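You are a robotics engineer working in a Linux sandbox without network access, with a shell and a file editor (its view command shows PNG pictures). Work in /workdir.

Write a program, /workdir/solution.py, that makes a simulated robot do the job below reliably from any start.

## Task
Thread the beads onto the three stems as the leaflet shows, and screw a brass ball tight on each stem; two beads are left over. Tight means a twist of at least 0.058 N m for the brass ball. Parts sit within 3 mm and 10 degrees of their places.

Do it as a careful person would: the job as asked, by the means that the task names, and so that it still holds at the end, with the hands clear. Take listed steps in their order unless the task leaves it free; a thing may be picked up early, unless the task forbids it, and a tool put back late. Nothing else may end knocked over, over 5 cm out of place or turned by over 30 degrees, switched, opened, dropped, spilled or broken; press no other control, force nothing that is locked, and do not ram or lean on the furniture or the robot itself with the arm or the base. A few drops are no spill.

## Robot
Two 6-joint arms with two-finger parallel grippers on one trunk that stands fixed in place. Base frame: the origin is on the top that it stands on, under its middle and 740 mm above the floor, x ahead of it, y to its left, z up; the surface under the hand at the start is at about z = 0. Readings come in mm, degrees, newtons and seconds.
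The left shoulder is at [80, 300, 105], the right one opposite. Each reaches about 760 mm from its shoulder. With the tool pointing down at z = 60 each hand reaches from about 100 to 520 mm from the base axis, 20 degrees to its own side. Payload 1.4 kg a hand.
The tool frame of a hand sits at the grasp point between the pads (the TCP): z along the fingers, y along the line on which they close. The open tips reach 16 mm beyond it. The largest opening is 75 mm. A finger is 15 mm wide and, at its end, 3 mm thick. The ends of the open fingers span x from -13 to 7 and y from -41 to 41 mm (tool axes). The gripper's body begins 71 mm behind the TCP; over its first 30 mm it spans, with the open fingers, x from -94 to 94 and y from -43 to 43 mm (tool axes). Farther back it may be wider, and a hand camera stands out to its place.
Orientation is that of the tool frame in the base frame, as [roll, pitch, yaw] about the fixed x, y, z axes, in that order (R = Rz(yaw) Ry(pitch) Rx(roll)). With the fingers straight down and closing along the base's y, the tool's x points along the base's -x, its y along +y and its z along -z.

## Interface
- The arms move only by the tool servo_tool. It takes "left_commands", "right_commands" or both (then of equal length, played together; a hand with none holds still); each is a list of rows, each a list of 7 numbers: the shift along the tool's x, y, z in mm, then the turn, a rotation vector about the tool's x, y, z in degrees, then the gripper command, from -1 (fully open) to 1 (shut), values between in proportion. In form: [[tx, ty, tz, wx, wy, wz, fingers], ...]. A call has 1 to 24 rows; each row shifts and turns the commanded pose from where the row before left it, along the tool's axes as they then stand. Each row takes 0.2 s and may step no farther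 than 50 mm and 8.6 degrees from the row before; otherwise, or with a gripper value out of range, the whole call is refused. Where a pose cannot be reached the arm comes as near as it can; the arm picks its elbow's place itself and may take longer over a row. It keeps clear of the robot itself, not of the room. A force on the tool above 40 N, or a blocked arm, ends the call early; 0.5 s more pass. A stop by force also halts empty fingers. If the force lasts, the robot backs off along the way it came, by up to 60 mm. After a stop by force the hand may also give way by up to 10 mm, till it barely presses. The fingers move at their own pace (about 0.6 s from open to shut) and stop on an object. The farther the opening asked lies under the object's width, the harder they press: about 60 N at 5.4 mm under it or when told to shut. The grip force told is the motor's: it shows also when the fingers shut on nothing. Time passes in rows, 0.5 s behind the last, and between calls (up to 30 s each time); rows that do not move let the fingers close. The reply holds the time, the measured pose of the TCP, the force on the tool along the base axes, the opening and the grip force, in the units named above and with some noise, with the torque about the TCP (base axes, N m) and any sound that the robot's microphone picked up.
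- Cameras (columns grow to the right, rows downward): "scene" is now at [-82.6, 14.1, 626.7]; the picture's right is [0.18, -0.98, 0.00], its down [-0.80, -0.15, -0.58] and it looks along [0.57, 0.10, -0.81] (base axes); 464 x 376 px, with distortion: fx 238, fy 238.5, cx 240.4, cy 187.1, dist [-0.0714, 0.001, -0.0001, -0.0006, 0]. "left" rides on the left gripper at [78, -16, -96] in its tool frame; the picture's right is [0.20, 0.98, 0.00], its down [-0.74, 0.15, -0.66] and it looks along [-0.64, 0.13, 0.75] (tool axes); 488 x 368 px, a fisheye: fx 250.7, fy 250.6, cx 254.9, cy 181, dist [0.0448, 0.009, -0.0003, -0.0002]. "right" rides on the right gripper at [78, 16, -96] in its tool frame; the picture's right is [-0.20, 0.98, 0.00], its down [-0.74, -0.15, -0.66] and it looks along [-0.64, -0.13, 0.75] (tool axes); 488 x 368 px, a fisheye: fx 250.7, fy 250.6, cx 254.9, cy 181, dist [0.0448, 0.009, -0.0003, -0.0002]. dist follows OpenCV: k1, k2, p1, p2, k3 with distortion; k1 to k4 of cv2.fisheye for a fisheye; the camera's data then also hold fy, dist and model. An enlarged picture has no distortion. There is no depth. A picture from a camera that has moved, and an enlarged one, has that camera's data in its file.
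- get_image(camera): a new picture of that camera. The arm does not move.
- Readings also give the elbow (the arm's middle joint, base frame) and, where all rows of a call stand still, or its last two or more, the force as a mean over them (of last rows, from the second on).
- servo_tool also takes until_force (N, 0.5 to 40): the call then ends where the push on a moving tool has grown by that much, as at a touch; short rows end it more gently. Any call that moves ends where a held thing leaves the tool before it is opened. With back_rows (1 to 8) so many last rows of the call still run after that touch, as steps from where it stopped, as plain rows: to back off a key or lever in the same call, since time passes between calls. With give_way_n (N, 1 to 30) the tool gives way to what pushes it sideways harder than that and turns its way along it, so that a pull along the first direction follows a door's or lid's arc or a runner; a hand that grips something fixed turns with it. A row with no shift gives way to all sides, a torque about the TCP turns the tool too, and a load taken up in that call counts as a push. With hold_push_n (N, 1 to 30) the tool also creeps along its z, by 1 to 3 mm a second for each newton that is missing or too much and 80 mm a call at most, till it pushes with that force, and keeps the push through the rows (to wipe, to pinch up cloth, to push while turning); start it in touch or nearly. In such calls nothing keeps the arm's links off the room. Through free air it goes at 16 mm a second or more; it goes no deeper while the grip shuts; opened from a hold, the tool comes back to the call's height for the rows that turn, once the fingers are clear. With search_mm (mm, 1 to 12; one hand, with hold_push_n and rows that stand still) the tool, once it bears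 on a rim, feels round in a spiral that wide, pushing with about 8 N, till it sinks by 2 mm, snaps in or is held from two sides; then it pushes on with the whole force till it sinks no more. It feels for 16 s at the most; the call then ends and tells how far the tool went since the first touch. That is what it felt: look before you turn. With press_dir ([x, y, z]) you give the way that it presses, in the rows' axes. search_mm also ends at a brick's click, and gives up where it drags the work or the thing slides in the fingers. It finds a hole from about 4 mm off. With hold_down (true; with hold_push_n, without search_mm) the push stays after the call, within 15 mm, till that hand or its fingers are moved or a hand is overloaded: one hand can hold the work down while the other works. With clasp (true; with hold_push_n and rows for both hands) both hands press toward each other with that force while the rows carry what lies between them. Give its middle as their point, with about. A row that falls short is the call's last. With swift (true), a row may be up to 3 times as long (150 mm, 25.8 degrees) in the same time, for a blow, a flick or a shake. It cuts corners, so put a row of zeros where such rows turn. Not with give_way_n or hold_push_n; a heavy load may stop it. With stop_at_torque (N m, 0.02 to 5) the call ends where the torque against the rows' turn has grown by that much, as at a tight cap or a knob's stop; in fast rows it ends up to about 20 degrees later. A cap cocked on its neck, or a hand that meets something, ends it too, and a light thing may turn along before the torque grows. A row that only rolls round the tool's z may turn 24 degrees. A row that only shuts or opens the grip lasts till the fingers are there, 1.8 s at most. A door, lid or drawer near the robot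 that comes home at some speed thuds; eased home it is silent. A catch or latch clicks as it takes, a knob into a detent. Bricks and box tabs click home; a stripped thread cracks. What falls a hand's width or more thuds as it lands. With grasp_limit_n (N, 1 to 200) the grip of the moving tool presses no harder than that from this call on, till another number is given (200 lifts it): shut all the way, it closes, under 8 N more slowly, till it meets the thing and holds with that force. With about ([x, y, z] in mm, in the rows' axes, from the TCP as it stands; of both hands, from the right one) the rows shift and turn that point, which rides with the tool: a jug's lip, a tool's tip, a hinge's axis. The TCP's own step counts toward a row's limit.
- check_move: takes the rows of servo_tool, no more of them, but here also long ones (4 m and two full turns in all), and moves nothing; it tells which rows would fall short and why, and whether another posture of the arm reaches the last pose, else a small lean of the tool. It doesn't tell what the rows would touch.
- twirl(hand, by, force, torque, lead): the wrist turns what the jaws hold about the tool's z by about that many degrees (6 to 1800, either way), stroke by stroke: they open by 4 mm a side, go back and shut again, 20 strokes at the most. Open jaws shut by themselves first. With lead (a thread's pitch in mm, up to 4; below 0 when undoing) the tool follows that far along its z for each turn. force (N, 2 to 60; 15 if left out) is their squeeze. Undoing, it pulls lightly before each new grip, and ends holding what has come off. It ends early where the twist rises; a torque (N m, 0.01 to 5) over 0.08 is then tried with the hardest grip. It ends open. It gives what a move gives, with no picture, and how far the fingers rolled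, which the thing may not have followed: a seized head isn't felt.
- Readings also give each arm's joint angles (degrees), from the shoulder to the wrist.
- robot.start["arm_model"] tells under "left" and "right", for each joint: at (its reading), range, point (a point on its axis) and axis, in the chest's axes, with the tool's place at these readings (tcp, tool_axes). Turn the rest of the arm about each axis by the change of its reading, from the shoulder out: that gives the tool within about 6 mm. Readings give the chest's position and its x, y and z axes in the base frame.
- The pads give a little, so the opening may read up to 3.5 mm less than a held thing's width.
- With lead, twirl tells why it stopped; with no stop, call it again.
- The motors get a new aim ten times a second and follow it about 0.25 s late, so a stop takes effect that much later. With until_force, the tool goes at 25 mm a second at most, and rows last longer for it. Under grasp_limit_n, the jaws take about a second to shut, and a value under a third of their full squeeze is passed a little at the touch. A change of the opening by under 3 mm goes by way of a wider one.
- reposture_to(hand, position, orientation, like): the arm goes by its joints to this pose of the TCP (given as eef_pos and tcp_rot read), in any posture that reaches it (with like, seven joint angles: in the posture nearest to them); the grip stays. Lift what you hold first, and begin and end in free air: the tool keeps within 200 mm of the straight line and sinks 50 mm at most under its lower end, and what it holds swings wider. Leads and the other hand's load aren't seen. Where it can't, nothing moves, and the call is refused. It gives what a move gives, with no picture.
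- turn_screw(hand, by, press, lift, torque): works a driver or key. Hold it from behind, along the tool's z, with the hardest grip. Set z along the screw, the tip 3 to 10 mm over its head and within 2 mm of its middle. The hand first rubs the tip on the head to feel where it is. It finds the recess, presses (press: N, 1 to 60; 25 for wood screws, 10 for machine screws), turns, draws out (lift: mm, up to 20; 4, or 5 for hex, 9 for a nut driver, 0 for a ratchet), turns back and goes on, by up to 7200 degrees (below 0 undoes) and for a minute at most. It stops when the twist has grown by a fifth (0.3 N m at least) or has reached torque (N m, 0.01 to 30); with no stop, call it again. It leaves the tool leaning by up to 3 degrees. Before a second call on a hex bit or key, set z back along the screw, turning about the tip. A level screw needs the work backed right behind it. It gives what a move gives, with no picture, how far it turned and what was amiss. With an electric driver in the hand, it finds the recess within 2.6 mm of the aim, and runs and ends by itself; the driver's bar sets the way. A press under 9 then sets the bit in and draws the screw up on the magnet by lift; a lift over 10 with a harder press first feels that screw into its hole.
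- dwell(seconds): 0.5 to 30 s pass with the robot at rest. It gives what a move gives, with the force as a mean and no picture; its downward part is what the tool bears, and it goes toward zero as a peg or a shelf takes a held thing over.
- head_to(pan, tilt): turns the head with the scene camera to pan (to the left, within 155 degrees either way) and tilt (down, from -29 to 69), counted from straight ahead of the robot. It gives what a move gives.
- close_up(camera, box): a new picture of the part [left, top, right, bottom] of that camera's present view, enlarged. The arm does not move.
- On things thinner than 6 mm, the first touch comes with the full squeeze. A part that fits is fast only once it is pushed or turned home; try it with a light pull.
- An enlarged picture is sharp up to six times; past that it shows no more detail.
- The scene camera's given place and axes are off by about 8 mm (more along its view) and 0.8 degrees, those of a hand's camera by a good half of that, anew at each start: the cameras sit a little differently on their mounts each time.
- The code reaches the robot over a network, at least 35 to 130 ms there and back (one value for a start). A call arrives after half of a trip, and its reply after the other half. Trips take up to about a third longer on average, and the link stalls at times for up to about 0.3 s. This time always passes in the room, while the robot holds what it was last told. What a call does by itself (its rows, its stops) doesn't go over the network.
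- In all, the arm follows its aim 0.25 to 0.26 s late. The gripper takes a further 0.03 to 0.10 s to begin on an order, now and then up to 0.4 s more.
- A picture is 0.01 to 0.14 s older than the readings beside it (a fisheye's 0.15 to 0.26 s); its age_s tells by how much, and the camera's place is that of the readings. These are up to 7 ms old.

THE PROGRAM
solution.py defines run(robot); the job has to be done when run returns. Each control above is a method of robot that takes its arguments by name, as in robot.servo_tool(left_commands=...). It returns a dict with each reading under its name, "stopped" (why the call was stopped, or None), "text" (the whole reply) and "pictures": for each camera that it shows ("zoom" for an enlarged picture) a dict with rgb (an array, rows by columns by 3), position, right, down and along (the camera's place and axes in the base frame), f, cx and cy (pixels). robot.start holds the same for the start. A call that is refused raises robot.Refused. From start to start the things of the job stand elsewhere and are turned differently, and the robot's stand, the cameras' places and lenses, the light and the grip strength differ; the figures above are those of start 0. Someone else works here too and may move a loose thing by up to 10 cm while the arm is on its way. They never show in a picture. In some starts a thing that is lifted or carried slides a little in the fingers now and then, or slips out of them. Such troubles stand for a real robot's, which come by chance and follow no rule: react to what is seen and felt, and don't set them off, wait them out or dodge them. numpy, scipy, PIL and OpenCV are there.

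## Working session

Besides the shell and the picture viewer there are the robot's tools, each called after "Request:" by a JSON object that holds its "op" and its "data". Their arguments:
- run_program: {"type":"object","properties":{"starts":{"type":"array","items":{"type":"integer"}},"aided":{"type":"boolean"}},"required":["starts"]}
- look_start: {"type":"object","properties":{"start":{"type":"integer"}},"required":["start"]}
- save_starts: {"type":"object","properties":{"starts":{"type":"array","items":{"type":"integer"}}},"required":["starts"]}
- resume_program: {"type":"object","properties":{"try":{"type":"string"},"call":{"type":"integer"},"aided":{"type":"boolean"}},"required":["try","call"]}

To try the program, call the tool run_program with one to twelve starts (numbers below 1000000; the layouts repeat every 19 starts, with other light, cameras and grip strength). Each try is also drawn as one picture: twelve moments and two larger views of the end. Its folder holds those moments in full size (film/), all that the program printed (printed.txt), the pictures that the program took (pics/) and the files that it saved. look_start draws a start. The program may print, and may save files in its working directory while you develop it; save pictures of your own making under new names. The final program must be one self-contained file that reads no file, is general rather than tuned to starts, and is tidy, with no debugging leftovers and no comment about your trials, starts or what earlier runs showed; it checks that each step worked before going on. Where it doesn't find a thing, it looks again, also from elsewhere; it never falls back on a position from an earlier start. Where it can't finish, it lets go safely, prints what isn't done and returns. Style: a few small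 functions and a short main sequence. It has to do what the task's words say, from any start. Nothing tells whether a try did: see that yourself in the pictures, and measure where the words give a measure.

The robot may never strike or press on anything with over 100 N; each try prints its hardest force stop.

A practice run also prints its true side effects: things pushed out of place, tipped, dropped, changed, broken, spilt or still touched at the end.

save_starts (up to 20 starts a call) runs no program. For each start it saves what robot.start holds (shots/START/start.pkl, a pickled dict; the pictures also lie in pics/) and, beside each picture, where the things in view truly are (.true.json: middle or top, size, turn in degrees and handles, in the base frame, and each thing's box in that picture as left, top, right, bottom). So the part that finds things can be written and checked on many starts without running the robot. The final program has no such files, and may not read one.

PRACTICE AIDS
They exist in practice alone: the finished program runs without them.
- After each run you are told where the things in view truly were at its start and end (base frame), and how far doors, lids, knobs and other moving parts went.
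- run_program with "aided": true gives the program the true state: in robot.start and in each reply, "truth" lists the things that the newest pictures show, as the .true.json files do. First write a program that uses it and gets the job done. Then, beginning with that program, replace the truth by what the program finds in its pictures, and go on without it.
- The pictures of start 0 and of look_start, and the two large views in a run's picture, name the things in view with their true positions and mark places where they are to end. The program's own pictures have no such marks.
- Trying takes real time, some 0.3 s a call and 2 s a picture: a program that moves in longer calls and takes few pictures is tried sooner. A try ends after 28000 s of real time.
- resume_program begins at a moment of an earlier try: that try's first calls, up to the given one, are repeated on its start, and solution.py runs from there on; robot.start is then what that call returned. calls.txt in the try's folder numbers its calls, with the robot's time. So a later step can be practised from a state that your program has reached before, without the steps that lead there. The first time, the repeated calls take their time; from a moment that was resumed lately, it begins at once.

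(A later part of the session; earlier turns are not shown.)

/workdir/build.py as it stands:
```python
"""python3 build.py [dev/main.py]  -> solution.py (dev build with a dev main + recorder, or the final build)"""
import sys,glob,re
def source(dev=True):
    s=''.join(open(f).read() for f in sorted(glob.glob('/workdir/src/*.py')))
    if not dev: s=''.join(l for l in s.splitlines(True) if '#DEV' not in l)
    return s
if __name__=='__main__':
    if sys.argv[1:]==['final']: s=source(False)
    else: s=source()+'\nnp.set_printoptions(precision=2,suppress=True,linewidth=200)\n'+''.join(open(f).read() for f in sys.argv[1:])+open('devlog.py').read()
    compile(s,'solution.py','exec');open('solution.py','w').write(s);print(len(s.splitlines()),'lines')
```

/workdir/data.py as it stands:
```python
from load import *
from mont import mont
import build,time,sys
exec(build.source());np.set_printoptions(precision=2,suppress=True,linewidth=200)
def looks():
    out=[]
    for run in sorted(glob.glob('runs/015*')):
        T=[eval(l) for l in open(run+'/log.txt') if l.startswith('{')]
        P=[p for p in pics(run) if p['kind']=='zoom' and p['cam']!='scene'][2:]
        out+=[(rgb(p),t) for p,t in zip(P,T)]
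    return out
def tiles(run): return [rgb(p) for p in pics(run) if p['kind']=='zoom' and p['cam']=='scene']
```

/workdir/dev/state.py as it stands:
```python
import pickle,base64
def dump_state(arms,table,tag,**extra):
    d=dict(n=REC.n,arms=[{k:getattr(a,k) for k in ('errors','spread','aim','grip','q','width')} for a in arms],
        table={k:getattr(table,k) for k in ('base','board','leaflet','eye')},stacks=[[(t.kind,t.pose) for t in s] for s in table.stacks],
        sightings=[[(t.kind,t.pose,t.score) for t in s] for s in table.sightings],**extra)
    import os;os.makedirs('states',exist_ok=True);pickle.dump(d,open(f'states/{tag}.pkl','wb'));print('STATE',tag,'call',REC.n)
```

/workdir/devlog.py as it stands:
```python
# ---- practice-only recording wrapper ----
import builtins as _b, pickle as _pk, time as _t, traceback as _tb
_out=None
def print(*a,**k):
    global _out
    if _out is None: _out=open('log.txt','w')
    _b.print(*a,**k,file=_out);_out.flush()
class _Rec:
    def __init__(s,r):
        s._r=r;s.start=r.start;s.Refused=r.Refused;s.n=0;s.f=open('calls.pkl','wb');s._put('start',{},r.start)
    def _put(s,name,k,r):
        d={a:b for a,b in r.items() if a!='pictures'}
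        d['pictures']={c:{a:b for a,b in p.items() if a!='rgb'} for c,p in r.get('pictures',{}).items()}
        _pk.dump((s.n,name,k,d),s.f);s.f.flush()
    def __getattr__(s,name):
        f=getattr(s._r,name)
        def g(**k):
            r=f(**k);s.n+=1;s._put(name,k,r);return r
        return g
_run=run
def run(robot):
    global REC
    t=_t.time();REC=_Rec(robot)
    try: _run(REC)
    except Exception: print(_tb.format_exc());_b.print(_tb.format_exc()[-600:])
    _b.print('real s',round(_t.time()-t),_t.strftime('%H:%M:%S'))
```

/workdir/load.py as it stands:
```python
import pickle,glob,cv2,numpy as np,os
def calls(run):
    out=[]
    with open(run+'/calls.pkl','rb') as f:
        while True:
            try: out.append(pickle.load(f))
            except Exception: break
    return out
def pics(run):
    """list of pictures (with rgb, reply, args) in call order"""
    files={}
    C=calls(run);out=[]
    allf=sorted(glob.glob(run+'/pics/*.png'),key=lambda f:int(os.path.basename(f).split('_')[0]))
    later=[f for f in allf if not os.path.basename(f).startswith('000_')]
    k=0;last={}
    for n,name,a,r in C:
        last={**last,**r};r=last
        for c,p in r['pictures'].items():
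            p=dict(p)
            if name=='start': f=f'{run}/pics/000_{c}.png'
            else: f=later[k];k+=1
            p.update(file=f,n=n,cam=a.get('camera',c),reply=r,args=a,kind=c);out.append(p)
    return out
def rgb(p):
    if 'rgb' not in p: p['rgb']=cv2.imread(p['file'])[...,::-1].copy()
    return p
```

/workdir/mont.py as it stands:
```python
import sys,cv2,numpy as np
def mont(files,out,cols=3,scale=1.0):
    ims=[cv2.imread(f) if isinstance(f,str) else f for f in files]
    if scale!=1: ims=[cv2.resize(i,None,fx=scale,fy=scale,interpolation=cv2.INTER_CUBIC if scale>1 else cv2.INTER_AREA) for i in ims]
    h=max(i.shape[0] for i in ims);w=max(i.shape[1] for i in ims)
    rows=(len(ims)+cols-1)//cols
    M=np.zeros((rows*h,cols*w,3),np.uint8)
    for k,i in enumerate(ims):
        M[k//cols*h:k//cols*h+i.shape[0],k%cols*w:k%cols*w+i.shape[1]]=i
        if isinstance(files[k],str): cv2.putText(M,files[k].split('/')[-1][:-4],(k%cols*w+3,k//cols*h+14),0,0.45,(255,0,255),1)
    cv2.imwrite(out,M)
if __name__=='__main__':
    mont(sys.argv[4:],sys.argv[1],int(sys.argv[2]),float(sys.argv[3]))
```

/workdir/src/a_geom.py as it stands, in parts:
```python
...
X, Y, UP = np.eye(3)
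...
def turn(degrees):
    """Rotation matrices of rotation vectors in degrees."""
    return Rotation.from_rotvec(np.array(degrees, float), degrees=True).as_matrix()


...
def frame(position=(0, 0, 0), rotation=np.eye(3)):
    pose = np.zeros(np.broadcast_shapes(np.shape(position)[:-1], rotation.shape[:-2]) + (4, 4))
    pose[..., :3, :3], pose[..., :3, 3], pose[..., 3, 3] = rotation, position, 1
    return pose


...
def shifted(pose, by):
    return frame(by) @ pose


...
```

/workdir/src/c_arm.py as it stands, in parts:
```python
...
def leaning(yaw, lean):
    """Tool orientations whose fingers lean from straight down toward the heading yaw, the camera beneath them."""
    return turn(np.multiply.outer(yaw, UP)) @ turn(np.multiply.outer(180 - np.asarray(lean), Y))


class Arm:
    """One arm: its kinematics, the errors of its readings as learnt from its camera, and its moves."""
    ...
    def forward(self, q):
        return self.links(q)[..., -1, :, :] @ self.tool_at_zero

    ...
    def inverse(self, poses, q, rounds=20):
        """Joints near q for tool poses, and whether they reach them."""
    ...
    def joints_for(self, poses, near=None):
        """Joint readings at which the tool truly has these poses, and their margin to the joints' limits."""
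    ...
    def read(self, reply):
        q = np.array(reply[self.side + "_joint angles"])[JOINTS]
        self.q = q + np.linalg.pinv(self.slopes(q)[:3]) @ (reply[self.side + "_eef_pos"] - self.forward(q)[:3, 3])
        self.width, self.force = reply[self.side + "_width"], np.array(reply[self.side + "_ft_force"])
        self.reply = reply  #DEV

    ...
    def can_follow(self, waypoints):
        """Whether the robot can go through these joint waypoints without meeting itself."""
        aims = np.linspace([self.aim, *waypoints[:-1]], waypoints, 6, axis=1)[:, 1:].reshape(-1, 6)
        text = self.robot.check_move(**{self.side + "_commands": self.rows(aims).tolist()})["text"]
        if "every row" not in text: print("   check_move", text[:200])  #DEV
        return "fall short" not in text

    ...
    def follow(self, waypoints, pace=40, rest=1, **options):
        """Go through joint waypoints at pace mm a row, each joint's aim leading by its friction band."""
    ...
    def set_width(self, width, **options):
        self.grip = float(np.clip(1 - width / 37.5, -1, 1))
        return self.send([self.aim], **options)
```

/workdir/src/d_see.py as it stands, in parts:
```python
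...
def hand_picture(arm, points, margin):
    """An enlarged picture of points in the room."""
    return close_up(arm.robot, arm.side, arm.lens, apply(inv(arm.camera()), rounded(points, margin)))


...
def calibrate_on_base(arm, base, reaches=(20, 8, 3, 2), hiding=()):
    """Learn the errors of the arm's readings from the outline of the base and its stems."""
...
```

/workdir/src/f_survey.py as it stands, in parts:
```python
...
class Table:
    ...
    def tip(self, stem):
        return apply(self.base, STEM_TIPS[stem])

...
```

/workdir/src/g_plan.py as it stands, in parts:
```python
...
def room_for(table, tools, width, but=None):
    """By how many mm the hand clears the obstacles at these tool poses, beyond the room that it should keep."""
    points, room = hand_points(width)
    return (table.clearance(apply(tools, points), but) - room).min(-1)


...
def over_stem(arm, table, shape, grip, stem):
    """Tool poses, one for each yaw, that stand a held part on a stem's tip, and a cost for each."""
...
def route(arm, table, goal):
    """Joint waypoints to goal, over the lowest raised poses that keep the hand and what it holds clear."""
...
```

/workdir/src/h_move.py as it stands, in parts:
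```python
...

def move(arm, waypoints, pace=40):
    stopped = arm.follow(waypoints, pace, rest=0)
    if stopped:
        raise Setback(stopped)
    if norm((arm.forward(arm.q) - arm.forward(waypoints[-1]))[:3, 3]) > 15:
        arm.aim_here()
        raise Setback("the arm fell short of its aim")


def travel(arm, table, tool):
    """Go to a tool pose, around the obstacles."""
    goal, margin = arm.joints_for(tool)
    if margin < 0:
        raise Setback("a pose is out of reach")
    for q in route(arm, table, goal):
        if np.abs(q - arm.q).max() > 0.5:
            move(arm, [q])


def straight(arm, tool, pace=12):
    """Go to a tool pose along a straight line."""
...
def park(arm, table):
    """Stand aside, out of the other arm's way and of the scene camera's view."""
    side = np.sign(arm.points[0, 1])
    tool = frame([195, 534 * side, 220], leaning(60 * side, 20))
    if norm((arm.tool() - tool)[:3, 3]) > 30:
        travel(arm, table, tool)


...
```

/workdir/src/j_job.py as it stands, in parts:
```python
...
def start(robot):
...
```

```bash
cd /workdir; cut -c1-260 runs/018_start0/log.txt | head -120
```

```text
   fit 1 scene base [1.   0.84 0.92 0.86] [-0.5  -1.03 11.35  0.3  -0.61 -0.15]
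survey [319.5  -41.03   0.  ] [ 0.   -0.   -0.15] 20 [(('blue', 'cube'), array([340., 180.,  20.]), 67, 0), (('blue', 'barrel'), array([ 312., -176.,   24.]), 90, 0), (('teal', 'disc'), array([ 347., -271.,   18.]), 55, 0), (('teal', 'round'), array([262.,  95
   fit 3 mount [0.95 0.94] [ 2.52  2.14  0.78 -0.09  0.13 -0.03]
   fit 4 mount [0.95 0.97] [ 2.89  2.15  0.07 -0.14 -0.04  0.01]
   fit 5 base [0.99 0.98 0.84 0.95] [ 3.25  2.38 -1.36]
   fit 6 base [0.88 0.82 0.87 0.91] [ 1.49 -2.15  2.12]
   fit 7 base [1.   0.99 0.99 0.88] [ 1.54  1.52 -2.5 ]
   fit 8 base [0.98 0.94 0.95 0.82] [-1.26 -0.56  0.75]
calibrated left 2 4 [ 0.65  0.24 -0.37  0.25  0.89 -0.15  0.07  0.    0.03  0.02  0.17 -0.05  4.01  2.84 -1.15  2.85  2.07  0.33 -0.16 -0.01  0.  ]
   fit 9 mount [0.96 0.98] [-2.11  0.42 -0.98 -0.03 -0.01 -0.17]
   fit 10 mount [0.97 0.89] [-2.46  0.42 -1.57 -0.08  0.13 -0.2 ]
   fit 11 base [0.99 0.97 0.86 0.84] [4.03 4.96 3.63]
   fit 12 base [0.94 0.82 0.89 0.77] [-2.5   4.56  0.33]
   fit 13 base [0.99 0.9  0.95 0.96] [-1.32  2.83 -2.17]
   fit 14 base [0.96 0.92 0.95 0.91] [-0.81 -0.22 -0.41]
calibrated right 2 4 [-0.3  -0.75  0.35 -1.73 -0.16  1.77  0.24  0.07  0.11  0.04  0.06 -0.05 -2.26  4.21 -0.11 -2.17  0.33 -1.44 -0.12  0.04 -0.19]
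STEP 0 ('orange', 'disc') 0 t 38.1 59.5
STATE 0_0 call 50
  plan [260.08 149.26  17.5 ] 0 left 4.4 [30. 20.] [ 3.  -0.  12.9] 39.0 False
   fit 15 look 1 [-0.19 -1.24 -1.26] [(('orange', 'disc'), 116), (('orange', 'round'), 41), (('brass', 'ball'), 20)]
  plan [259.89 148.02  17.5 ] 0 left 4.2 [30. 20.] [ 3.  -0.  12.9] 39.0 False
   nudge [ 2.67 -1.97  0.16]
   nudge [ 1.01 -0.27  0.27]
   shut disc 23.6 12.0
   fit 16 in hand 110 [ 2.34  0.11 13.56] moved [0.13 0.85 0.65] 0.7
  hover 32.5 [-50.  20.]
   fit 17 base [0.95 0.91 0.88 0.84] [1.87 1.33 0.43]
  hover 8 [-50.  20.]
   fit 18 base [0.98 1.   0.93 0.85] [-1.37  1.82  0.93]
   fit 19 in hand 103 [ 2.41  0.16 13.54] moved [ 0.07  0.06 -0.01] 0.2
   tilt 2.0 gap 1.675415482695712
   nudge [ 1.54 -4.33  0.  ]
   nudge [-0.11 -0.4  -1.21]
   lowered [ 1.    0.38 -2.03] [-3.7  4.4  1.1]
   lowered [ 0.74  1.14 -2.93] [-5.7  5.   1.8]
   fit 20 in hand 104 [ 2.4   0.14 13.58] moved [-0.02 -0.03  0.04] 0.5
   threaded [ 0.7   1.15 -2.97] 2.5
  hover 32.5 [-50.  21.]
   fit 21 base [0.97 0.9  0.9  0.81] [ 0.79 -2.07  0.36]
  hover 8 [-50.  21.]
   fit 22 base [0.97 0.98 0.97 0.87] [-0.76  1.5  -2.69]
   fit 23 in hand 104 [ 2.31  0.13 13.66] moved [-0.09 -0.01  0.08] 0.7
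   tilt 1.7 gap -1.037997225655971
  hover 8 [-50.  20.]
   fit 24 base [0.97 0.96 0.95 0.83] [-0.48  0.18 -2.63]
   fit 25 in hand 104 [ 2.26  0.21 13.64] moved [-0.05  0.07 -0.02] 0.0
   tilt 0.6 gap 0.7530851866816022
   nudge [-0.62  0.03  0.  ]
   nudge [-0.48  0.59 -0.29]
   nudge [ 0.53 -1.56  0.1 ]
   nudge [ 0.68 -0.77  0.21]
   nudge [-0.83  1.17 -0.07]
   lowered [ 0.81 -0.97 -6.11] [-2.3  1.5  3. ]
   lowered [ 1.02 -0.87 -6.1 ] [-1.4  1.1  4.4]
   fit 26 in hand 104 [ 2.26  0.21 13.63] moved [-0.    0.   -0.01] 0.1
   threaded [ 1.02 -0.87 -6.09] 1.7
   fit 27 on stem -11 [-1.61 -2.74 -2.76]
   NOT SEEN ON STEM
STEP 1 ('teal', 'round') 0 t 100.7 59.5
STATE 1_0 call 95
  plan [ 183.41 -161.75    8.8 ] 0 left 1.6 [-50.  25.] [ 1.5  0.  10.3] 35.0 False
SETBACK the arm fell short of its aim
   fit 28 scene base [1.   0.86 0.85 0.86] [ 5.54 -0.98  0.05  0.03 -0.07 -0.13]
survey [319.54 -40.98   0.  ] [ 0.   -0.   -0.13] 20 [(('blue', 'cube'), array([340., 180.,  20.]), 66, 0), (('blue', 'barrel'), array([ 312., -176.,   24.]), 90, 0), (('teal', 'disc'), array([ 347., -271.,   18.]), 53, 0), (('teal', 'round'), array([262.,  95
STEP 1 ('teal', 'round') 0 t 117.8 59.5
STATE 1_1 call 112
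  plan [ 184.15 -162.18    8.8 ] 0 right 2.0 [-10.  25.] [ 1.5 -0.  10.3] 35.0 False
   fit 30 look 1 [ 1.11  0.35 -3.33] [(('teal', 'round'), 98), (('teal', 'double-cone'), 73), (('teal', 'barrel'), 63), (('teal', 'disc'), 33)]
  plan [ 185.25 -161.83    8.8 ] 0 right 1.8 [-10.  25.] [ 1.5  0.  10.3] 35.0 False
   stopped: stopped in row 4 (right hand): the force on the tool passed its limit at 40 N (the readings are from after the stop); the commanded pose is now the measured one | ['time: 136.5', "right joints allow a turn about the tool's z of: [50.0, -50.0]", 'st
SETBACK stopped in row 4 (right hand): the force on the tool passed its limit at 40 N (the readings are from after the stop); the commanded pose is now the measured one
   fit 31 scene base [1.   0.86 0.85 0.86] [ 5.56 -0.98 -0.02 -0.   -0.01 -0.13]
survey [319.56 -40.98   0.  ] [ 0.    0.   -0.13] 20 [(('blue', 'cube'), array([340., 180.,  20.]), 67, 0), (('blue', 'barrel'), array([ 312., -176.,   24.]), 88, 0), (('teal', 'disc'), array([ 347., -270.,   18.]), 54, 0), (('teal', 'round'), array([262.,  95
STEP 1 ('teal', 'round') 0 t 117.8 141.8
STATE 1_2 call 131
  plan [ 185.02 -166.94    8.8 ] 0 right 2.0 [-10.  25.] [ 1.5 -0.  10.3] 35.0 False
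   fit 33 look 1 [ 1.46  0.82 -3.04] [(('teal', 'round'), 99), (('teal', 'double-cone'), 74), (('teal', 'barrel'), 60), (('teal', 'disc'), 34)]
  plan [ 186.47 -166.12    8.8 ] 0 right 1.8 [-10.  25.] [ 1.5  0.  10.3] 35.0 False
   nudge [ 5.    6.25 -1.58]
   nudge [ 4.68  6.13 -1.6 ]
   nudge [ 4.68  6.13 -1.6 ]
   nudge [ 4.68  6.13 -1.6 ]
   nudge [ 4.68  6.13 -1.61]
   shut round 20.0 15.5
   fit 34 in hand 61 [-0.25 -0.13 12.01] moved [ 0.95 -7.   -1.05] 1.4
  hover 32.5 [60. 24.]
   fit 35 base [0.82 0.89 0.9  0.82] [-0.18  0.61 -0.83]
  hover 8 [60. 24.]
   fit 36 base [0.88 1.   0.89 0.88] [-1.48 -2.02  0.22]
   fit 37 in hand 70 [-1.79 -0.49 13.84] moved [-1.54 -0.35  1.82] 0.5
   tilt 2.3 gap -0.6633076723413183
  hover 8 [60. 24.]
   fit 38 base [0.81 1.   0.92 0.89] [ 1.65  1.88 -0.59]
   fit 39 in hand 71 [-0.84 -0.27 12.69] moved [ 0.96  0.22 -1.15] 0.3
   tilt 0.8 gap 3.183964924667009
   nudge [-0.83 -1.65  0.  ]
   nudge [ 0.13 -0.89  0.25]
   nudge [-0.05 -0.37  0.37]
   lowered [-0.23  1.28 -3.66] [-6.3 -6.7  0.8]
   lowered [-0.12  1.39 -3.55] [-4.5 -5.2  3.2]
   fit 40 in hand 69 [-1.89 -0.53 13.96] moved [-1.05 -0.27  1.27] 0.4
   threaded [ 0.89  2.54 -4.34] 1.6
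  hover 32.5 [70. 24.]
   fit 41 base [0.58 0.93 0.89 0.4 ] [-0.32 -1.06 -0.21]
SETBACK the base is not where it was
   fit 42 scene base [1.   0.86 0.88 0.86] [ 5.44 -0.94  0.14  0.01  0.1  -0.12]
survey [319.44 -40.94   0.  ] [ 0.    0.   -0.12] 20 [(('blue', 'cube'), array([340., 180.,  20.]), 66, 0), (('blue', 'barrel'), array([ 312., -176.,   24.]), 88, 0), (('teal', 'disc'), array([ 347., -271.,   18.]), 51, 0), (('teal', 'round'), array([260.,  94
```

```bash
cd /workdir; cat > t_moves.py <<'E'
exec(open('data.py').read())
def moves(run):
    C=calls(run)
    class R: start=pickle.load(open('shots/0/start.pkl','rb'))
    st=dict(C[0][3]);R.start=st
    arms={s:Arm(R,s) for s in('left','right')};cmd={s:a.forward(a.q) for s,a in arms.items()};out=[]
    for n,name,k,r in C[1:]:
        if name=='reposture_to':
            s=k['hand'];a=arms[s];cmd[s]=frame(k['position'],Rotation.from_euler('xyz',k['orientation'],degrees=True).as_matrix());a.read(r);a.aim=a.inverse(cmd[s],a.q)[0]
        if name!='servo_tool': continue
        s='left' if 'left_commands' in k else 'right';a=arms[s];q0=a.q.copy();aims=[];q=a.aim
        for row in k[s+'_commands']:
            cmd[s]=cmd[s]@frame(row[:3],turn(row[3:6]));q=a.inverse(cmd[s],q)[0];aims.append(q)
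        a0=a.aim;a.aim=q;a.read(r)
        out.append(dict(n=n,side=s,q0=q0,aim0=a0,aims=np.array(aims),q=a.q.copy(),stopped=r['stopped'],t=r['time'],force=a.force,width=a.width,arm=a,text=r['text']))
    return out
if __name__=='__main__':
    for m in moves(sys.argv[1]):
        if int(sys.argv[2])<=m['n']<=int(sys.argv[3]):
            a=m['arm'];print(m['n'],m['side'][0],len(m['aims']),m['t'],'moved',(m['q']-m['q0']).round(1),'aim-q',m['aims'][-1]-m['q'],'tcp',a.forward(m['q'])[:3,3].round(0),m['force'])
E
python3 t_moves.py runs/018_start0 50 97; python3 t_moves.py runs/018_start0 112 142
```

```text
50 r 1 59.5 moved [ 0.1  0.  -0.5  0.4  0.  -0.9] aim-q [ 0.57 -1.05 -1.16  0.72 -0.67 -0.96] tcp [ 192. -535.  216.] [-1.  -0.1 -5. ]
52 l 1 61.0 moved [-0.  -0.2  0.5  0.1 -0.2 -0.1] aim-q [-0.53 -0.74  0.68  0.68 -0.84 -0.93] tcp [191. 529. 219.] [2.4 3.9 3.7]
53 l 13 64.2 moved [102.9  -1.2  32.2 -17.1  18.1  70.5] aim-q [ 0.63 -0.86  1.14 -1.42  1.78  2.35] tcp [247. 144.  80.] [ 4.7 -3.7  2.6]
54 l 1 64.9 moved [ 0.  -0.1  0.1 -0.4  0.6  1.5] aim-q [ 0.59 -0.79  0.99 -1.05  1.14  0.85] tcp [249. 144.  80.] [ 5.4 -3.3  2.3]
57 l 1 67.2 moved [ 0.3  0.1  0.2 -0.3  0.3  0.4] aim-q [ 0.5   0.73  1.   -0.96  0.89  0.71] tcp [250. 142.  79.] [3.3 1.8 2.5]
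58 l 5 68.8 moved [ -0.8   3.1   9.  -12.    0.1  -1.1] aim-q [-0.48  1.04  0.69 -1.35 -0.09 -0.84] tcp [251. 147.  30.] [-1.4 -0.9  3.3]
59 l 1 69.6 moved [ 0.   0.1 -0.  -0.6 -0.  -0.1] aim-q [-0.03 -0.02 -0.03 -1.07  0.61  0.09] tcp [253. 145.  30.] [-2.   0.5  1.2]
60 l 1 71.4 moved [ 0.1 -0.   0.  -0.3  0.   0.1] aim-q [-0.17  0.   -0.05 -0.82  0.57 -0.  ] tcp [253. 144.  30.] [-0.8  0.5  0.6]
61 l 5 73.0 moved [ 0.8 -2.9 -8.7 12.3 -0.1  1.1] aim-q [ 0.39 -0.84 -1.3   1.33  0.04  0.71] tcp [250. 142.  77.] [ 0.7  2.4 -5. ]
63 l 2 74.4 moved [-0.2 -0.7 -9.   8.9 -0.1 -0.2] aim-q [ 0.21 -0.87 -1.16  2.01  0.1   0.2 ] tcp [253. 140. 119.] [-1.1  0.6 -4.4]
64 l 12 77.3 moved [  4.8  25.4 -41.8   3.3 -20.2 -72.3] aim-q [ 0.53  0.95 -1.46  1.1  -0.94 -2.24] tcp [315.  16. 186.] [-6.   7.  -6.3]
65 l 1 78.1 moved [-0.   0.  -0.2  0.4 -0.5 -1.4] aim-q [ 0.55  0.92 -1.23  0.68 -0.44 -0.84] tcp [314.  17. 186.] [-5.9  6.7 -7.2]
67 l 3 79.5 moved [ 0.3 -0.2  7.6 -5.9  0.2  0.1] aim-q [ 0.66 -1.6   0.72 -1.24  0.72 -0.64] tcp [313.  16. 154.] [ 8.1 -6.   4.3]
70 l 1 80.8 moved [ 0.1 -0.1  0.  -0.9 -0.3  0.1] aim-q [ 0.    0.16 -0.14 -0.88 -0.98 -0.1 ] tcp [315.  13. 155.] [1.4 0.  0.5]
71 l 5 82.4 moved [-0.1  0.8 -0.  -0.1  0.1  0. ] aim-q [ 0.06  2.28  0.01  0.1  -0.08 -0.01] tcp [316.  12. 151.] [-3.7  4.4  1.1]
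72 l 4 83.7 moved [-0.1  0.1  0.   0.1 -0.   0. ] aim-q [ 0.06  2.19 -0.04 -0.14  0.02 -0.  ] tcp [316.  13. 150.] [-5.7  5.   1.8]
74 l 4 85.5 moved [ 0.   1.1 -4.9  4.4 -0.  -0.1] aim-q [-0.04  0.48 -1.61  1.21  0.02  0.1 ] tcp [315.  13. 164.] [-5.2  4.4 -6.5]
75 l 1 86.4 moved [-0.1  0.5 -7.4  5.   0.  -0. ] aim-q [ 0.05  2.02 -2.09  2.57 -0.02  0.01] tcp [317.  12. 194.] [-5.7  6.8 -5. ]
76 l 1 87.2 moved [ 0.2 -0.9  4.2 -1.9  0.3 -0.1] aim-q [ 0.59 -1.84  0.78 -1.91  0.78 -0.86] tcp [313.  16. 181.] [ 7.2 -6.8  5.7]
77 l 1 87.9 moved [ 0.  -0.7  1.9 -2.3 -0.  -0.1] aim-q [ 0.55 -1.54  0.58 -0.94  0.2  -0.7 ] tcp [315.  13. 178.] [ 7.6 -6.4  4.8]
79 l 2 89.1 moved [ 0.1 -1.4  7.3 -5.   0.  -0. ] aim-q [ 0.18 -1.58  0.96 -1.74  0.21 -0.46] tcp [312.  17. 154.] [ 7.1 -6.4  4.7]
82 l 1 90.4 moved [ 0.  -0.  -0.7 -0.7  0.1  0. ] aim-q [ 0.46 -1.04 -1.6   0.39  0.79 -0.19] tcp [316.  13. 158.] [-1.3  1.5 -5. ]
85 l 1 91.7 moved [-0.   0.  -0.1  0.  -0.2  0. ] aim-q [ 0.05 -0.05  0.12  0.64 -0.53 -0.01] tcp [315.  12. 159.] [ 2.3 -2.2  1.1]
86 l 1 92.5 moved [-0.1  0.  -0.   0.5  0.  -0. ] aim-q [ 0.08 -0.03  0.09  0.52  0.04  0.01] tcp [314.  14. 158.] [-0.8  0.8 -1.3]
87 l 1 93.5 moved [-0.1 -0.   0.  -0.1 -0.3  0. ] aim-q [ 0.08  0.01 -0.09 -1.08 -0.62 -0.  ] tcp [314.  13. 158.] [ 1.1 -0.4  0. ]
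88 l 1 94.3 moved [ 0.   0.  -0.  -0.5  0.   0.1] aim-q [-0.03 -0.02 -0.04 -0.59 -0.05 -0.09] tcp [316.  12. 158.] [ 1.8 -0.9  1.7]
89 l 1 95.0 moved [ 0.1 -0.   0.   0.1  0.1 -0.1] aim-q [-0.09  0.01 -0.    1.15  0.23  0.09] tcp [315.  12. 158.] [ 2.1 -2.1  1.5]
90 l 5 96.6 moved [-0.1  1.1 -0.   0.   0.   0.1] aim-q [ 0.06  1.65  0.01 -0.01 -0.02 -0.09] tcp [316.  11. 152.] [-2.3  1.5  3. ]
91 l 3 97.8 moved [-0. -0.  0. -0.  0. -0.] aim-q [ 0.03  1.66 -0.02  0.04 -0.01  0.  ] tcp [316.  11. 151.] [-1.4  1.1  4.4]
93 l 1 99.5 moved [-0.  -0.1 -0.   0.  -0.   0. ] aim-q [ 0.04  1.71  0.    0.02  0.02 -0.01] tcp [316.  11. 152.] [ 0.3 -0.7 -0.4]
94 l 3 100.7 moved [-0.   1.1 -9.9  7.9  0.  -0.1] aim-q [ 0.03  1.43 -1.77  1.79 -0.01  0.1 ] tcp [317.  12. 188.] [-6.5  7.5 -6. ]
97 l 1 103.0 moved [-0.   0.2 -0.3  1.   0.  -0. ] aim-q [ 0.04  1.18 -1.48  0.75 -0.02  0.1 ] tcp [315.  14. 188.] [-6.2  7.  -7.4]
114 r 1 127.7 moved [ 0.3 -0.4 -1.1  0.2 -0.1 -0.6] aim-q [ 0.32 -0.68 -0.03  0.48 -0.54 -0.37] tcp [ 194. -536.  223.] [ 1.1 -1.  -0.5]
115 r 15 131.3 moved [118.3 -22.2  51.9 -18.6  22.3  65.3] aim-q [ 0.15 -0.43  0.86 -1.36  1.55  1.87] tcp [ 170. -172.   67.] [1.8 2.6 3. ]
116 r 1 132.1 moved [-0.3  0.4 -0.1 -0.5  0.6  1.3] aim-q [-0.25  0.57 -0.96 -0.9   1.    0.56] tcp [ 174. -171.   67.] [-1.6 -1.6 -1.4]
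119 r 1 134.8 moved [-0.1  0.3  0.9 -0.8  0.1 -0.1] aim-q [-0.43  0.62  0.63 -1.11  0.88 -1.04] tcp [ 173. -172.   62.] [-1.5  1.   3.3]
120 r 4 136.5 moved [ -1.7   3.6   8.5 -11.6  -0.   -2. ] aim-q [-0.73  0.83  1.49 -3.52 -0.54 -1.19] tcp [ 177. -177.   17.] [-0.1  0.1  1.6]
122 r 15 141.0 moved [-116.4   17.7  -59.6   30.   -22.3  -63.2] aim-q [-0.22  0.95 -1.57  1.94 -1.34 -1.66] tcp [ 194. -538.  217.] [-2.9  3.5 -5.5]
123 r 1 141.8 moved [ 0.   0.1 -0.2  0.8 -0.5 -0.8] aim-q [ 0.3   0.83 -1.4   1.14 -0.88 -0.85] tcp [ 193. -535.  217.] [-4.2  4.5 -6.9]
133 r 1 150.8 moved [ 0.1  0.1 -0.2  0.  -0.  -0.1] aim-q [ 0.25  0.76 -1.2   1.1  -0.84 -0.76] tcp [ 194. -535.  218.] [-3.4  2.9 -5.7]
134 r 14 154.2 moved [117.  -23.1  51.2 -18.   22.   63.7] aim-q [ 0.27 -0.68  0.97 -1.38  1.59  1.83] tcp [ 172. -177.   67.] [1.9 2.3 4.2]
135 r 1 155.0 moved [ 0.2  0.  -0.1 -0.4  0.8  1.5] aim-q [-0.39  0.19 -0.18 -0.96  0.79  0.34] tcp [ 174. -175.   68.] [-0.4 -2.7  0.2]
138 r 1 157.8 moved [-0.4  0.8  0.6 -1.  -0.  -0.3] aim-q [-0.48  0.34  0.88 -1.04 -0.06 -1.1 ] tcp [ 175. -175.   63.] [-1.4  1.9  3.3]
139 r 4 159.1 moved [ -2.    3.2   8.8 -11.6  -0.3  -2.5] aim-q [-0.53  0.93  1.46 -3.44 -0.54 -0.72] tcp [ 178. -182.   17.] [-4.1  1.8 10.9]
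140 r 1 159.9 moved [-0.  -0.1  0.1 -0.2  0.  -0.3] aim-q [-0.11  0.69  1.39 -3.18  0.62  0.31] tcp [ 178. -182.   17.] [-2.1  0.8 10.2]
141 r 1 160.7 moved [0. 0. 0. 0. 0. 0.] aim-q [-0.12  0.6   1.44 -3.28  0.27  0.  ] tcp [ 178. -182.   17.] [-1.6  3.3 10.8]
142 r 1 161.4 moved [0. 0. 0. 0. 0. 0.] aim-q [-0.12  0.6   1.44 -3.28  0.27  0.  ] tcp [ 178. -182.   17.] [-2.9  1.5 10.2]
```

```bash
cd /workdir; R=runs/018_start0/fits; python3 mont.py v/a.png 4 0.8 $R/015* $R/020* $R/025* $R/026* $R/027* $R/030* $R/034* $R/037* $R/039* $R/040* $R/041* $R/024*
```

```text
(no output)
```

View /workdir/v/a.png

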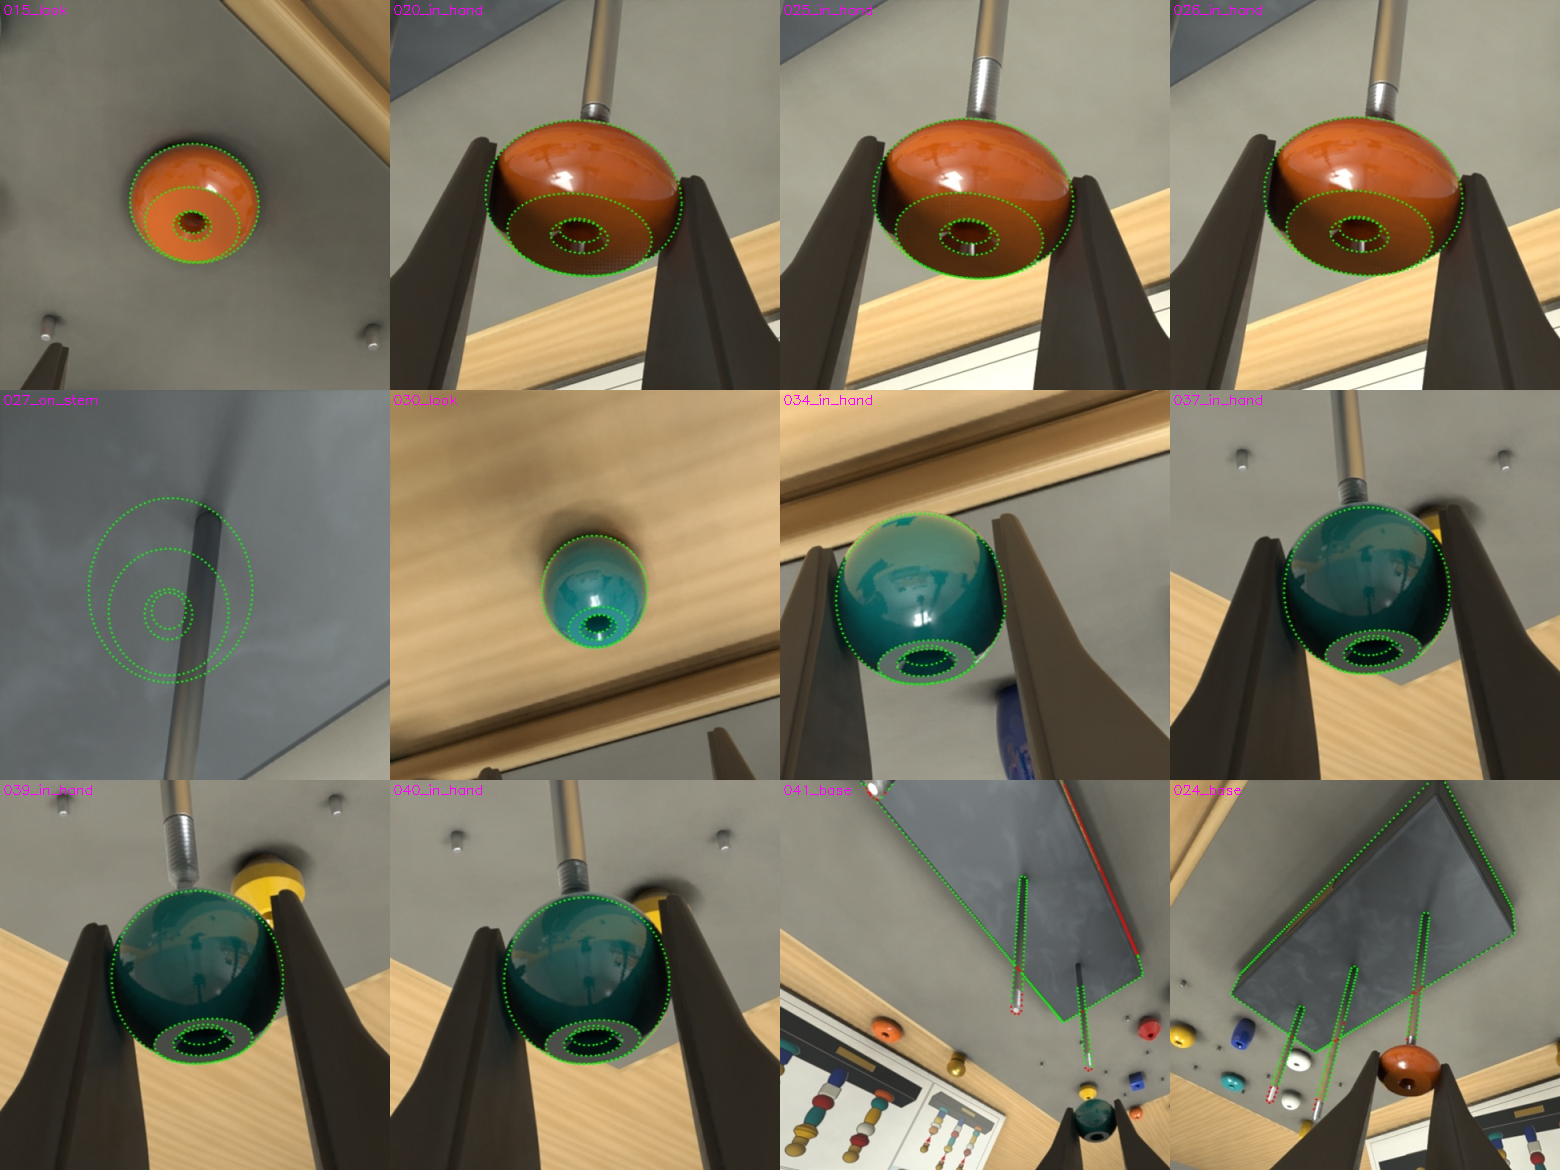

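```bash
cd /workdir; python3 - <<'E'
def sub(f,a,b):
    s=open(f).read();assert a in s,(f,a);open(f,'w').write(s.replace(a,b))
sub('src/h_move.py','''def move(arm, waypoints, pace=40):
    stopped = arm.follow(waypoints, pace, rest=0)
''','''def move(arm, waypoints, pace=40, rest=6):
    stopped = arm.follow(waypoints, pace, rest)
''')
sub('src/h_move.py','''    for q in route(arm, table, goal):
        if np.abs(q - arm.q).max() > 0.5:
            move(arm, [q])
''','''    way = route(arm, table, goal)
    for before, q, after in zip([arm.q, *way], way, way[1:]):
        if min(norm(q - before), norm(after - q)) > 1:
            move(arm, [q], rest=0)
    move(arm, [goal])
''')
E
cat > dev/m2.py <<'E'
def run(robot):
    arms,table=start(robot);rng=np.random.default_rng(1);dump_state(arms,table,'cal')
    for A in arms:
        s=np.sign(A.points[0,1]);A.set_width(21);n=0
        while n<9:
            stem=n%3;tools,c=over_stem(A,table,'round',frame([0,0,11],leaning(0,25).T),stem);ok=np.flatnonzero(c<2.5);n+=1
            if not len(ok): continue
            T=tools[rng.choice(ok)];travel(A,table,shifted(T,30*UP));sight_base0(A,table);straight(A,shifted(T,12*UP));sight_base0(A,table)
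            hand_picture(A,[table.tip(stem)+6*UP],24);print('TIP',REC.n,A.side,stem)
            for k in range(2):
                d=rng.choice([-1,1],6)*rng.uniform(0.2,0.5,6)*[1,0.6,1,1,1,1];move(A,[A.q+d],rest=4)
        n=0
        while n<9:
            p=[rng.uniform(150,460),s*rng.uniform(130,400),90];T=frame(p,leaning(rng.uniform(-90,90),rng.uniform(0,35)))
            if A.joints_for(T)[1]<6 or room_for(table,T[None],21)[0]<10 or not A.can_follow([A.joints_for(T)[0]]): continue
            n+=1;travel(A,table,T);straight(A,shifted(T,-30*UP))
            move(A,[A.q+rng.choice([-1,1],6)*rng.uniform(0.2,0.5,6)],rest=4)
        park(A,table)
def sight_base0(A,table): calibrate_on_base(A,table.base)
E
python3 build.py dev/state.py dev/m2.py
```

```text
1274 lines
```

Request:
{"op": "run_program", "data": {"starts": [0,1,3,11], "aided": true}}

```text
start 0: the program ran to its end; ended at 405 s after 280 calls; force stops 0; side effects: none; picture: runs/019_start0/film.png
truly, at the start (base frame, mm): orange disc bead middle [255.0, 145.0, 18.0], turned -90.0 degrees; teal round bead middle [179.0, -167.0, 9.0], turned 103.0 degrees; yellow barrel bead middle [449.0, -285.0, 25.0], turned 148.0 degrees; white round bead middle [398.0, -245.0, 21.0], turned -123.0 degrees; red double-cone bead middle [294.0, 108.0, 22.0], turned -169.0 degrees; blue barrel bead middle [308.0, -180.0, 25.0], turned -90.0 degrees; white cube bead middle [312.0, 286.0, 8.0], turned 131.0 degrees; red round bead middle [231.0, 204.0, 21.0], turned -177.0 degrees; teal barrel bead middle [225.0, -233.0, 25.0], turned 24.0 degrees; yellow double-cone bead middle [394.0, 156.0, 22.0], turned 9.0 degrees; teal disc bead middle [343.0, -275.0, 18.0], turned -115.0 degrees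; blue cube bead middle [335.0, 176.0, 20.0], turned -101.0 degrees; yellow round bead middle [278.0, -237.0, 21.0], turned 23.0 degrees; white disc bead middle [361.0, -180.0, 18.0], turned -90.0 degrees; orange round bead middle [363.0, 241.0, 21.0], turned -86.0 degrees; brass ball middle [188.0, -47.0, 13.0], turned 0.0 degrees
truly, at the end (base frame, mm): orange disc bead middle [255.0, 145.0, 18.0], turned -90.0 degrees; teal round bead middle [179.0, -167.0, 9.0], turned 103.0 degrees; yellow barrel bead middle [449.0, -285.0, 25.0], turned 148.0 degrees; white round bead middle [398.0, -245.0, 21.0], turned -123.0 degrees; red double-cone bead middle [294.0, 108.0, 22.0], turned -169.0 degrees; blue barrel bead middle [308.0, -180.0, 25.0], turned -90.0 degrees; white cube bead middle [312.0, 286.0, 8.0], turned 131.0 degrees; red round bead middle [231.0, 204.0, 21.0], turned -177.0 degrees; teal barrel bead middle [225.0, -233.0, 25.0], turned 24.0 degrees; yellow double-cone bead middle [394.0, 156.0, 22.0], turned 9.0 degrees; teal disc bead middle [343.0, -275.0, 18.0], turned -115.0 degrees; blue cube bead middle [335.0, 176.0, 20.0], turned -101.0 degrees; yellow round bead middle [278.0, -237.0, 21.0], turned 23.0 degrees; white disc bead middle [361.0, -180.0, 18.0], turned -90.0 degrees; orange round bead middle [363.0, 241.0, 21.0], turned -86.0 degrees; brass ball middle [188.0, -47.0, 13.0], turned 0.0 degrees
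real s 388 08:19:46

start 1: the program ran to its end; ended at 231 s after 154 calls; force stops 0; side effects: none; picture: runs/019_start1/film.png
truly, at the start (base frame, mm): orange disc bead middle [255.0, 245.0, 18.0], turned -90.0 degrees; teal round bead middle [206.0, 8.0, 9.0], turned 123.0 degrees; yellow barrel bead middle [368.0, -184.0, 25.0], turned -73.0 degrees; white round bead middle [361.0, -135.0, 21.0], turned -90.0 degrees; red double-cone bead middle [308.0, 190.0, 22.0], turned -90.0 degrees; blue barrel bead middle [308.0, -80.0, 25.0], turned -90.0 degrees; white cube bead middle [314.0, 367.0, 8.0], turned -169.0 degrees; red round bead middle [243.0, 384.0, 9.0], turned 101.0 degrees; teal barrel bead middle [233.0, -130.0, 25.0], turned -11.0 degrees; yellow double-cone bead middle [389.0, 217.0, 22.0], turned 89.0 degrees; teal disc bead middle [308.0, -190.0, 18.0], turned -90.0 degrees; blue cube bead middle [286.0, 283.0, 20.0], turned -142.0 degrees; yellow round bead middle [308.0, -135.0, 21.0], turned -90.0 degrees; white disc bead middle [361.0, -80.0, 18.0], turned -90.0 degrees; orange round bead middle [388.0, 378.0, 9.0], turned 18.0 degrees; brass ball middle [254.0, 8.0, 25.0], turned -6.0 degrees
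truly, at the end (base frame, mm): orange disc bead middle [255.0, 245.0, 18.0], turned -90.0 degrees; teal round bead middle [206.0, 8.0, 9.0], turned 123.0 degrees; red double-cone bead middle [308.0, 190.0, 22.0], turned -90.0 degrees; blue barrel bead middle [308.0, -80.0, 25.0], turned -90.0 degrees; white cube bead middle [314.0, 367.0, 8.0], turned -169.0 degrees; red round bead middle [243.0, 384.0, 9.0], turned 101.0 degrees; teal barrel bead middle [233.0, -130.0, 25.0], turned -11.0 degrees; yellow double-cone bead middle [389.0, 217.0, 22.0], turned 89.0 degrees; teal disc bead middle [308.0, -190.0, 18.0], turned -90.0 degrees; blue cube bead middle [286.0, 283.0, 20.0], turned -142.0 degrees; yellow round bead middle [308.0, -135.0, 21.0], turned -90.0 degrees; white disc bead middle [361.0, -80.0, 18.0], turned -90.0 degrees; orange round bead middle [388.0, 378.0, 9.0], turned 18.0 degrees; brass ball middle [476.0, 244.0, 25.0], turned -117.0 degrees; brass ball middle [387.0, 50.0, 25.0], turned 73.0 degrees; teal double-cone bead middle [255.0, 190.0, 22.0], turned -90.0 degrees
Traceback (most recent call last):
  File "solution.py", line 1272, in run
    try: _run(REC)
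         ~~~~^^^^^
  File "solution.py", line 1245, in run
    n+=1;travel(A,table,T);straight(A,shifted(T,-30*UP))
                           ~~~~~~~~^^^^^^^^^^^^^^^^^^^^^
  File "solution.py", line 944, in straight
    move(arm, np.clip(q, *arm.limits.T), pace + 1)
    ~~~~^^^^^^^^^^^^^^^^^^^^^^^^^^^^^^^^^^^^^^^^^^
  File "solution.py", line 921, in move
    raise Setback("the arm fell short of its aim")
<run_path>.Setback: the arm fell short of its aim

real s 236 08:17:13

start 3: the program ran to its end; ended at 415 s after 267 calls; force stops 0; side effects: none; picture: runs/019_start3/film.png
truly, at the start (base frame, mm): orange disc bead middle [212.0, 166.0, 11.0], turned 13.0 degrees; teal round bead middle [234.0, 18.0, 21.0], turned -49.0 degrees; yellow barrel bead middle [412.0, -173.0, 25.0], turned 54.0 degrees; white round bead middle [356.0, -119.0, 21.0], turned 6.0 degrees; red double-cone bead middle [315.0, 199.0, 22.0], turned -139.0 degrees; blue barrel bead middle [308.0, -80.0, 25.0], turned -90.0 degrees; white cube bead middle [272.0, 331.0, 20.0], turned 116.0 degrees; red round bead middle [176.0, 309.0, 9.0], turned 123.0 degrees; teal barrel bead middle [209.0, -127.0, 13.0], turned 110.0 degrees; yellow double-cone bead middle [402.0, 278.0, 22.0], turned 0.0 degrees; teal disc bead middle [308.0, -190.0, 18.0], turned -90.0 degrees; blue cube bead middle [308.0, 245.0, 20.0], turned -90.0 degrees; yellow round bead middle [273.0, -119.0, 21.0], turned 115.0 degrees; white disc bead middle [392.0, -14.0, 18.0], turned -41.0 degrees; orange round bead middle [396.0, 357.0, 9.0], turned 53.0 degrees; brass ball middle [446.0, 156.0, 25.0], turned -120.0 degrees
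truly, at the end (base frame, mm): orange disc bead middle [212.0, 166.0, 11.0], turned 13.0 degrees; teal round bead middle [234.0, 18.0, 21.0], turned -49.0 degrees; yellow barrel bead middle [412.0, -173.0, 25.0], turned 54.0 degrees; white round bead middle [356.0, -119.0, 21.0], turned 6.0 degrees; red double-cone bead middle [315.0, 199.0, 22.0], turned -139.0 degrees; blue barrel bead middle [308.0, -80.0, 25.0], turned -90.0 degrees; white cube bead middle [296.0, 271.0, 20.0], turned 122.0 degrees; red round bead middle [176.0, 309.0, 9.0], turned 123.0 degrees; teal barrel bead middle [209.0, -127.0, 13.0], turned 110.0 degrees; yellow double-cone bead middle [402.0, 278.0, 22.0], turned 0.0 degrees; teal disc bead middle [308.0, -190.0, 18.0], turned -90.0 degrees; blue cube bead middle [308.0, 245.0, 20.0], turned -90.0 degrees; yellow round bead middle [273.0, -119.0, 21.0], turned 115.0 degrees; white disc bead middle [392.0, -14.0, 18.0], turned -41.0 degrees; orange round bead middle [396.0, 357.0, 9.0], turned 53.0 degrees; brass ball middle [446.0, 156.0, 25.0], turned -120.0 degrees
real s 386 08:19:43

start 11: the program ran to its end; ended at 358 s after 233 calls; force stops 0; side effects: none; picture: runs/019_start11/film.png
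truly, at the start (base frame, mm): orange disc bead middle [212.0, 96.0, 11.0], turned -68.0 degrees; teal round bead middle [230.0, -221.0, 21.0], turned -180.0 degrees; yellow barrel bead middle [405.0, -400.0, 8.0], turned -176.0 degrees; white round bead middle [439.0, -316.0, 21.0], turned -38.0 degrees; red double-cone bead middle [308.0, 40.0, 22.0], turned -90.0 degrees; blue barrel bead middle [308.0, -230.0, 25.0], turned -90.0 degrees; white cube bead middle [308.0, 150.0, 20.0], turned -90.0 degrees; red round bead middle [275.0, 192.0, 21.0], turned -49.0 degrees; teal barrel bead middle [255.0, -285.0, 25.0], turned -90.0 degrees; yellow double-cone bead middle [432.0, 87.0, 22.0], turned -92.0 degrees; teal disc bead middle [282.0, -398.0, 6.0], turned -75.0 degrees; blue cube bead middle [334.0, 103.0, 20.0], turned -94.0 degrees; yellow round bead middle [340.0, -291.0, 21.0], turned 156.0 degrees; white disc bead middle [420.0, -257.0, 18.0], turned 2.0 degrees; orange round bead middle [404.0, 141.0, 21.0], turned 60.0 degrees; brass ball middle [208.0, -97.0, 13.0], turned -152.0 degrees
truly, at the end (base frame, mm): orange disc bead middle [212.0, 96.0, 11.0], turned -68.0 degrees; teal round bead middle [230.0, -221.0, 21.0], turned -180.0 degrees; yellow barrel bead middle [405.0, -400.0, 8.0], turned -176.0 degrees; white round bead middle [439.0, -316.0, 21.0], turned -38.0 degrees; red double-cone bead middle [308.0, 40.0, 22.0], turned -90.0 degrees; blue barrel bead middle [307.0, -231.0, 25.0], turned -90.0 degrees; white cube bead middle [308.0, 150.0, 20.0], turned -90.0 degrees; red round bead middle [275.0, 192.0, 21.0], turned -49.0 degrees; teal barrel bead middle [255.0, -285.0, 25.0], turned -90.0 degrees; yellow double-cone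 bead middle [432.0, 87.0, 22.0], turned -92.0 degrees; teal disc bead middle [282.0, -398.0, 6.0], turned -75.0 degrees; blue cube bead middle [334.0, 103.0, 20.0], turned -94.0 degrees; yellow round bead middle [340.0, -291.0, 21.0], turned 156.0 degrees; white disc bead middle [420.0, -257.0, 18.0], turned 2.0 degrees; orange round bead middle [404.0, 141.0, 21.0], turned 60.0 degrees; brass ball middle [208.0, -97.0, 13.0], turned -152.0 degrees
real s 344 08:19:01
```

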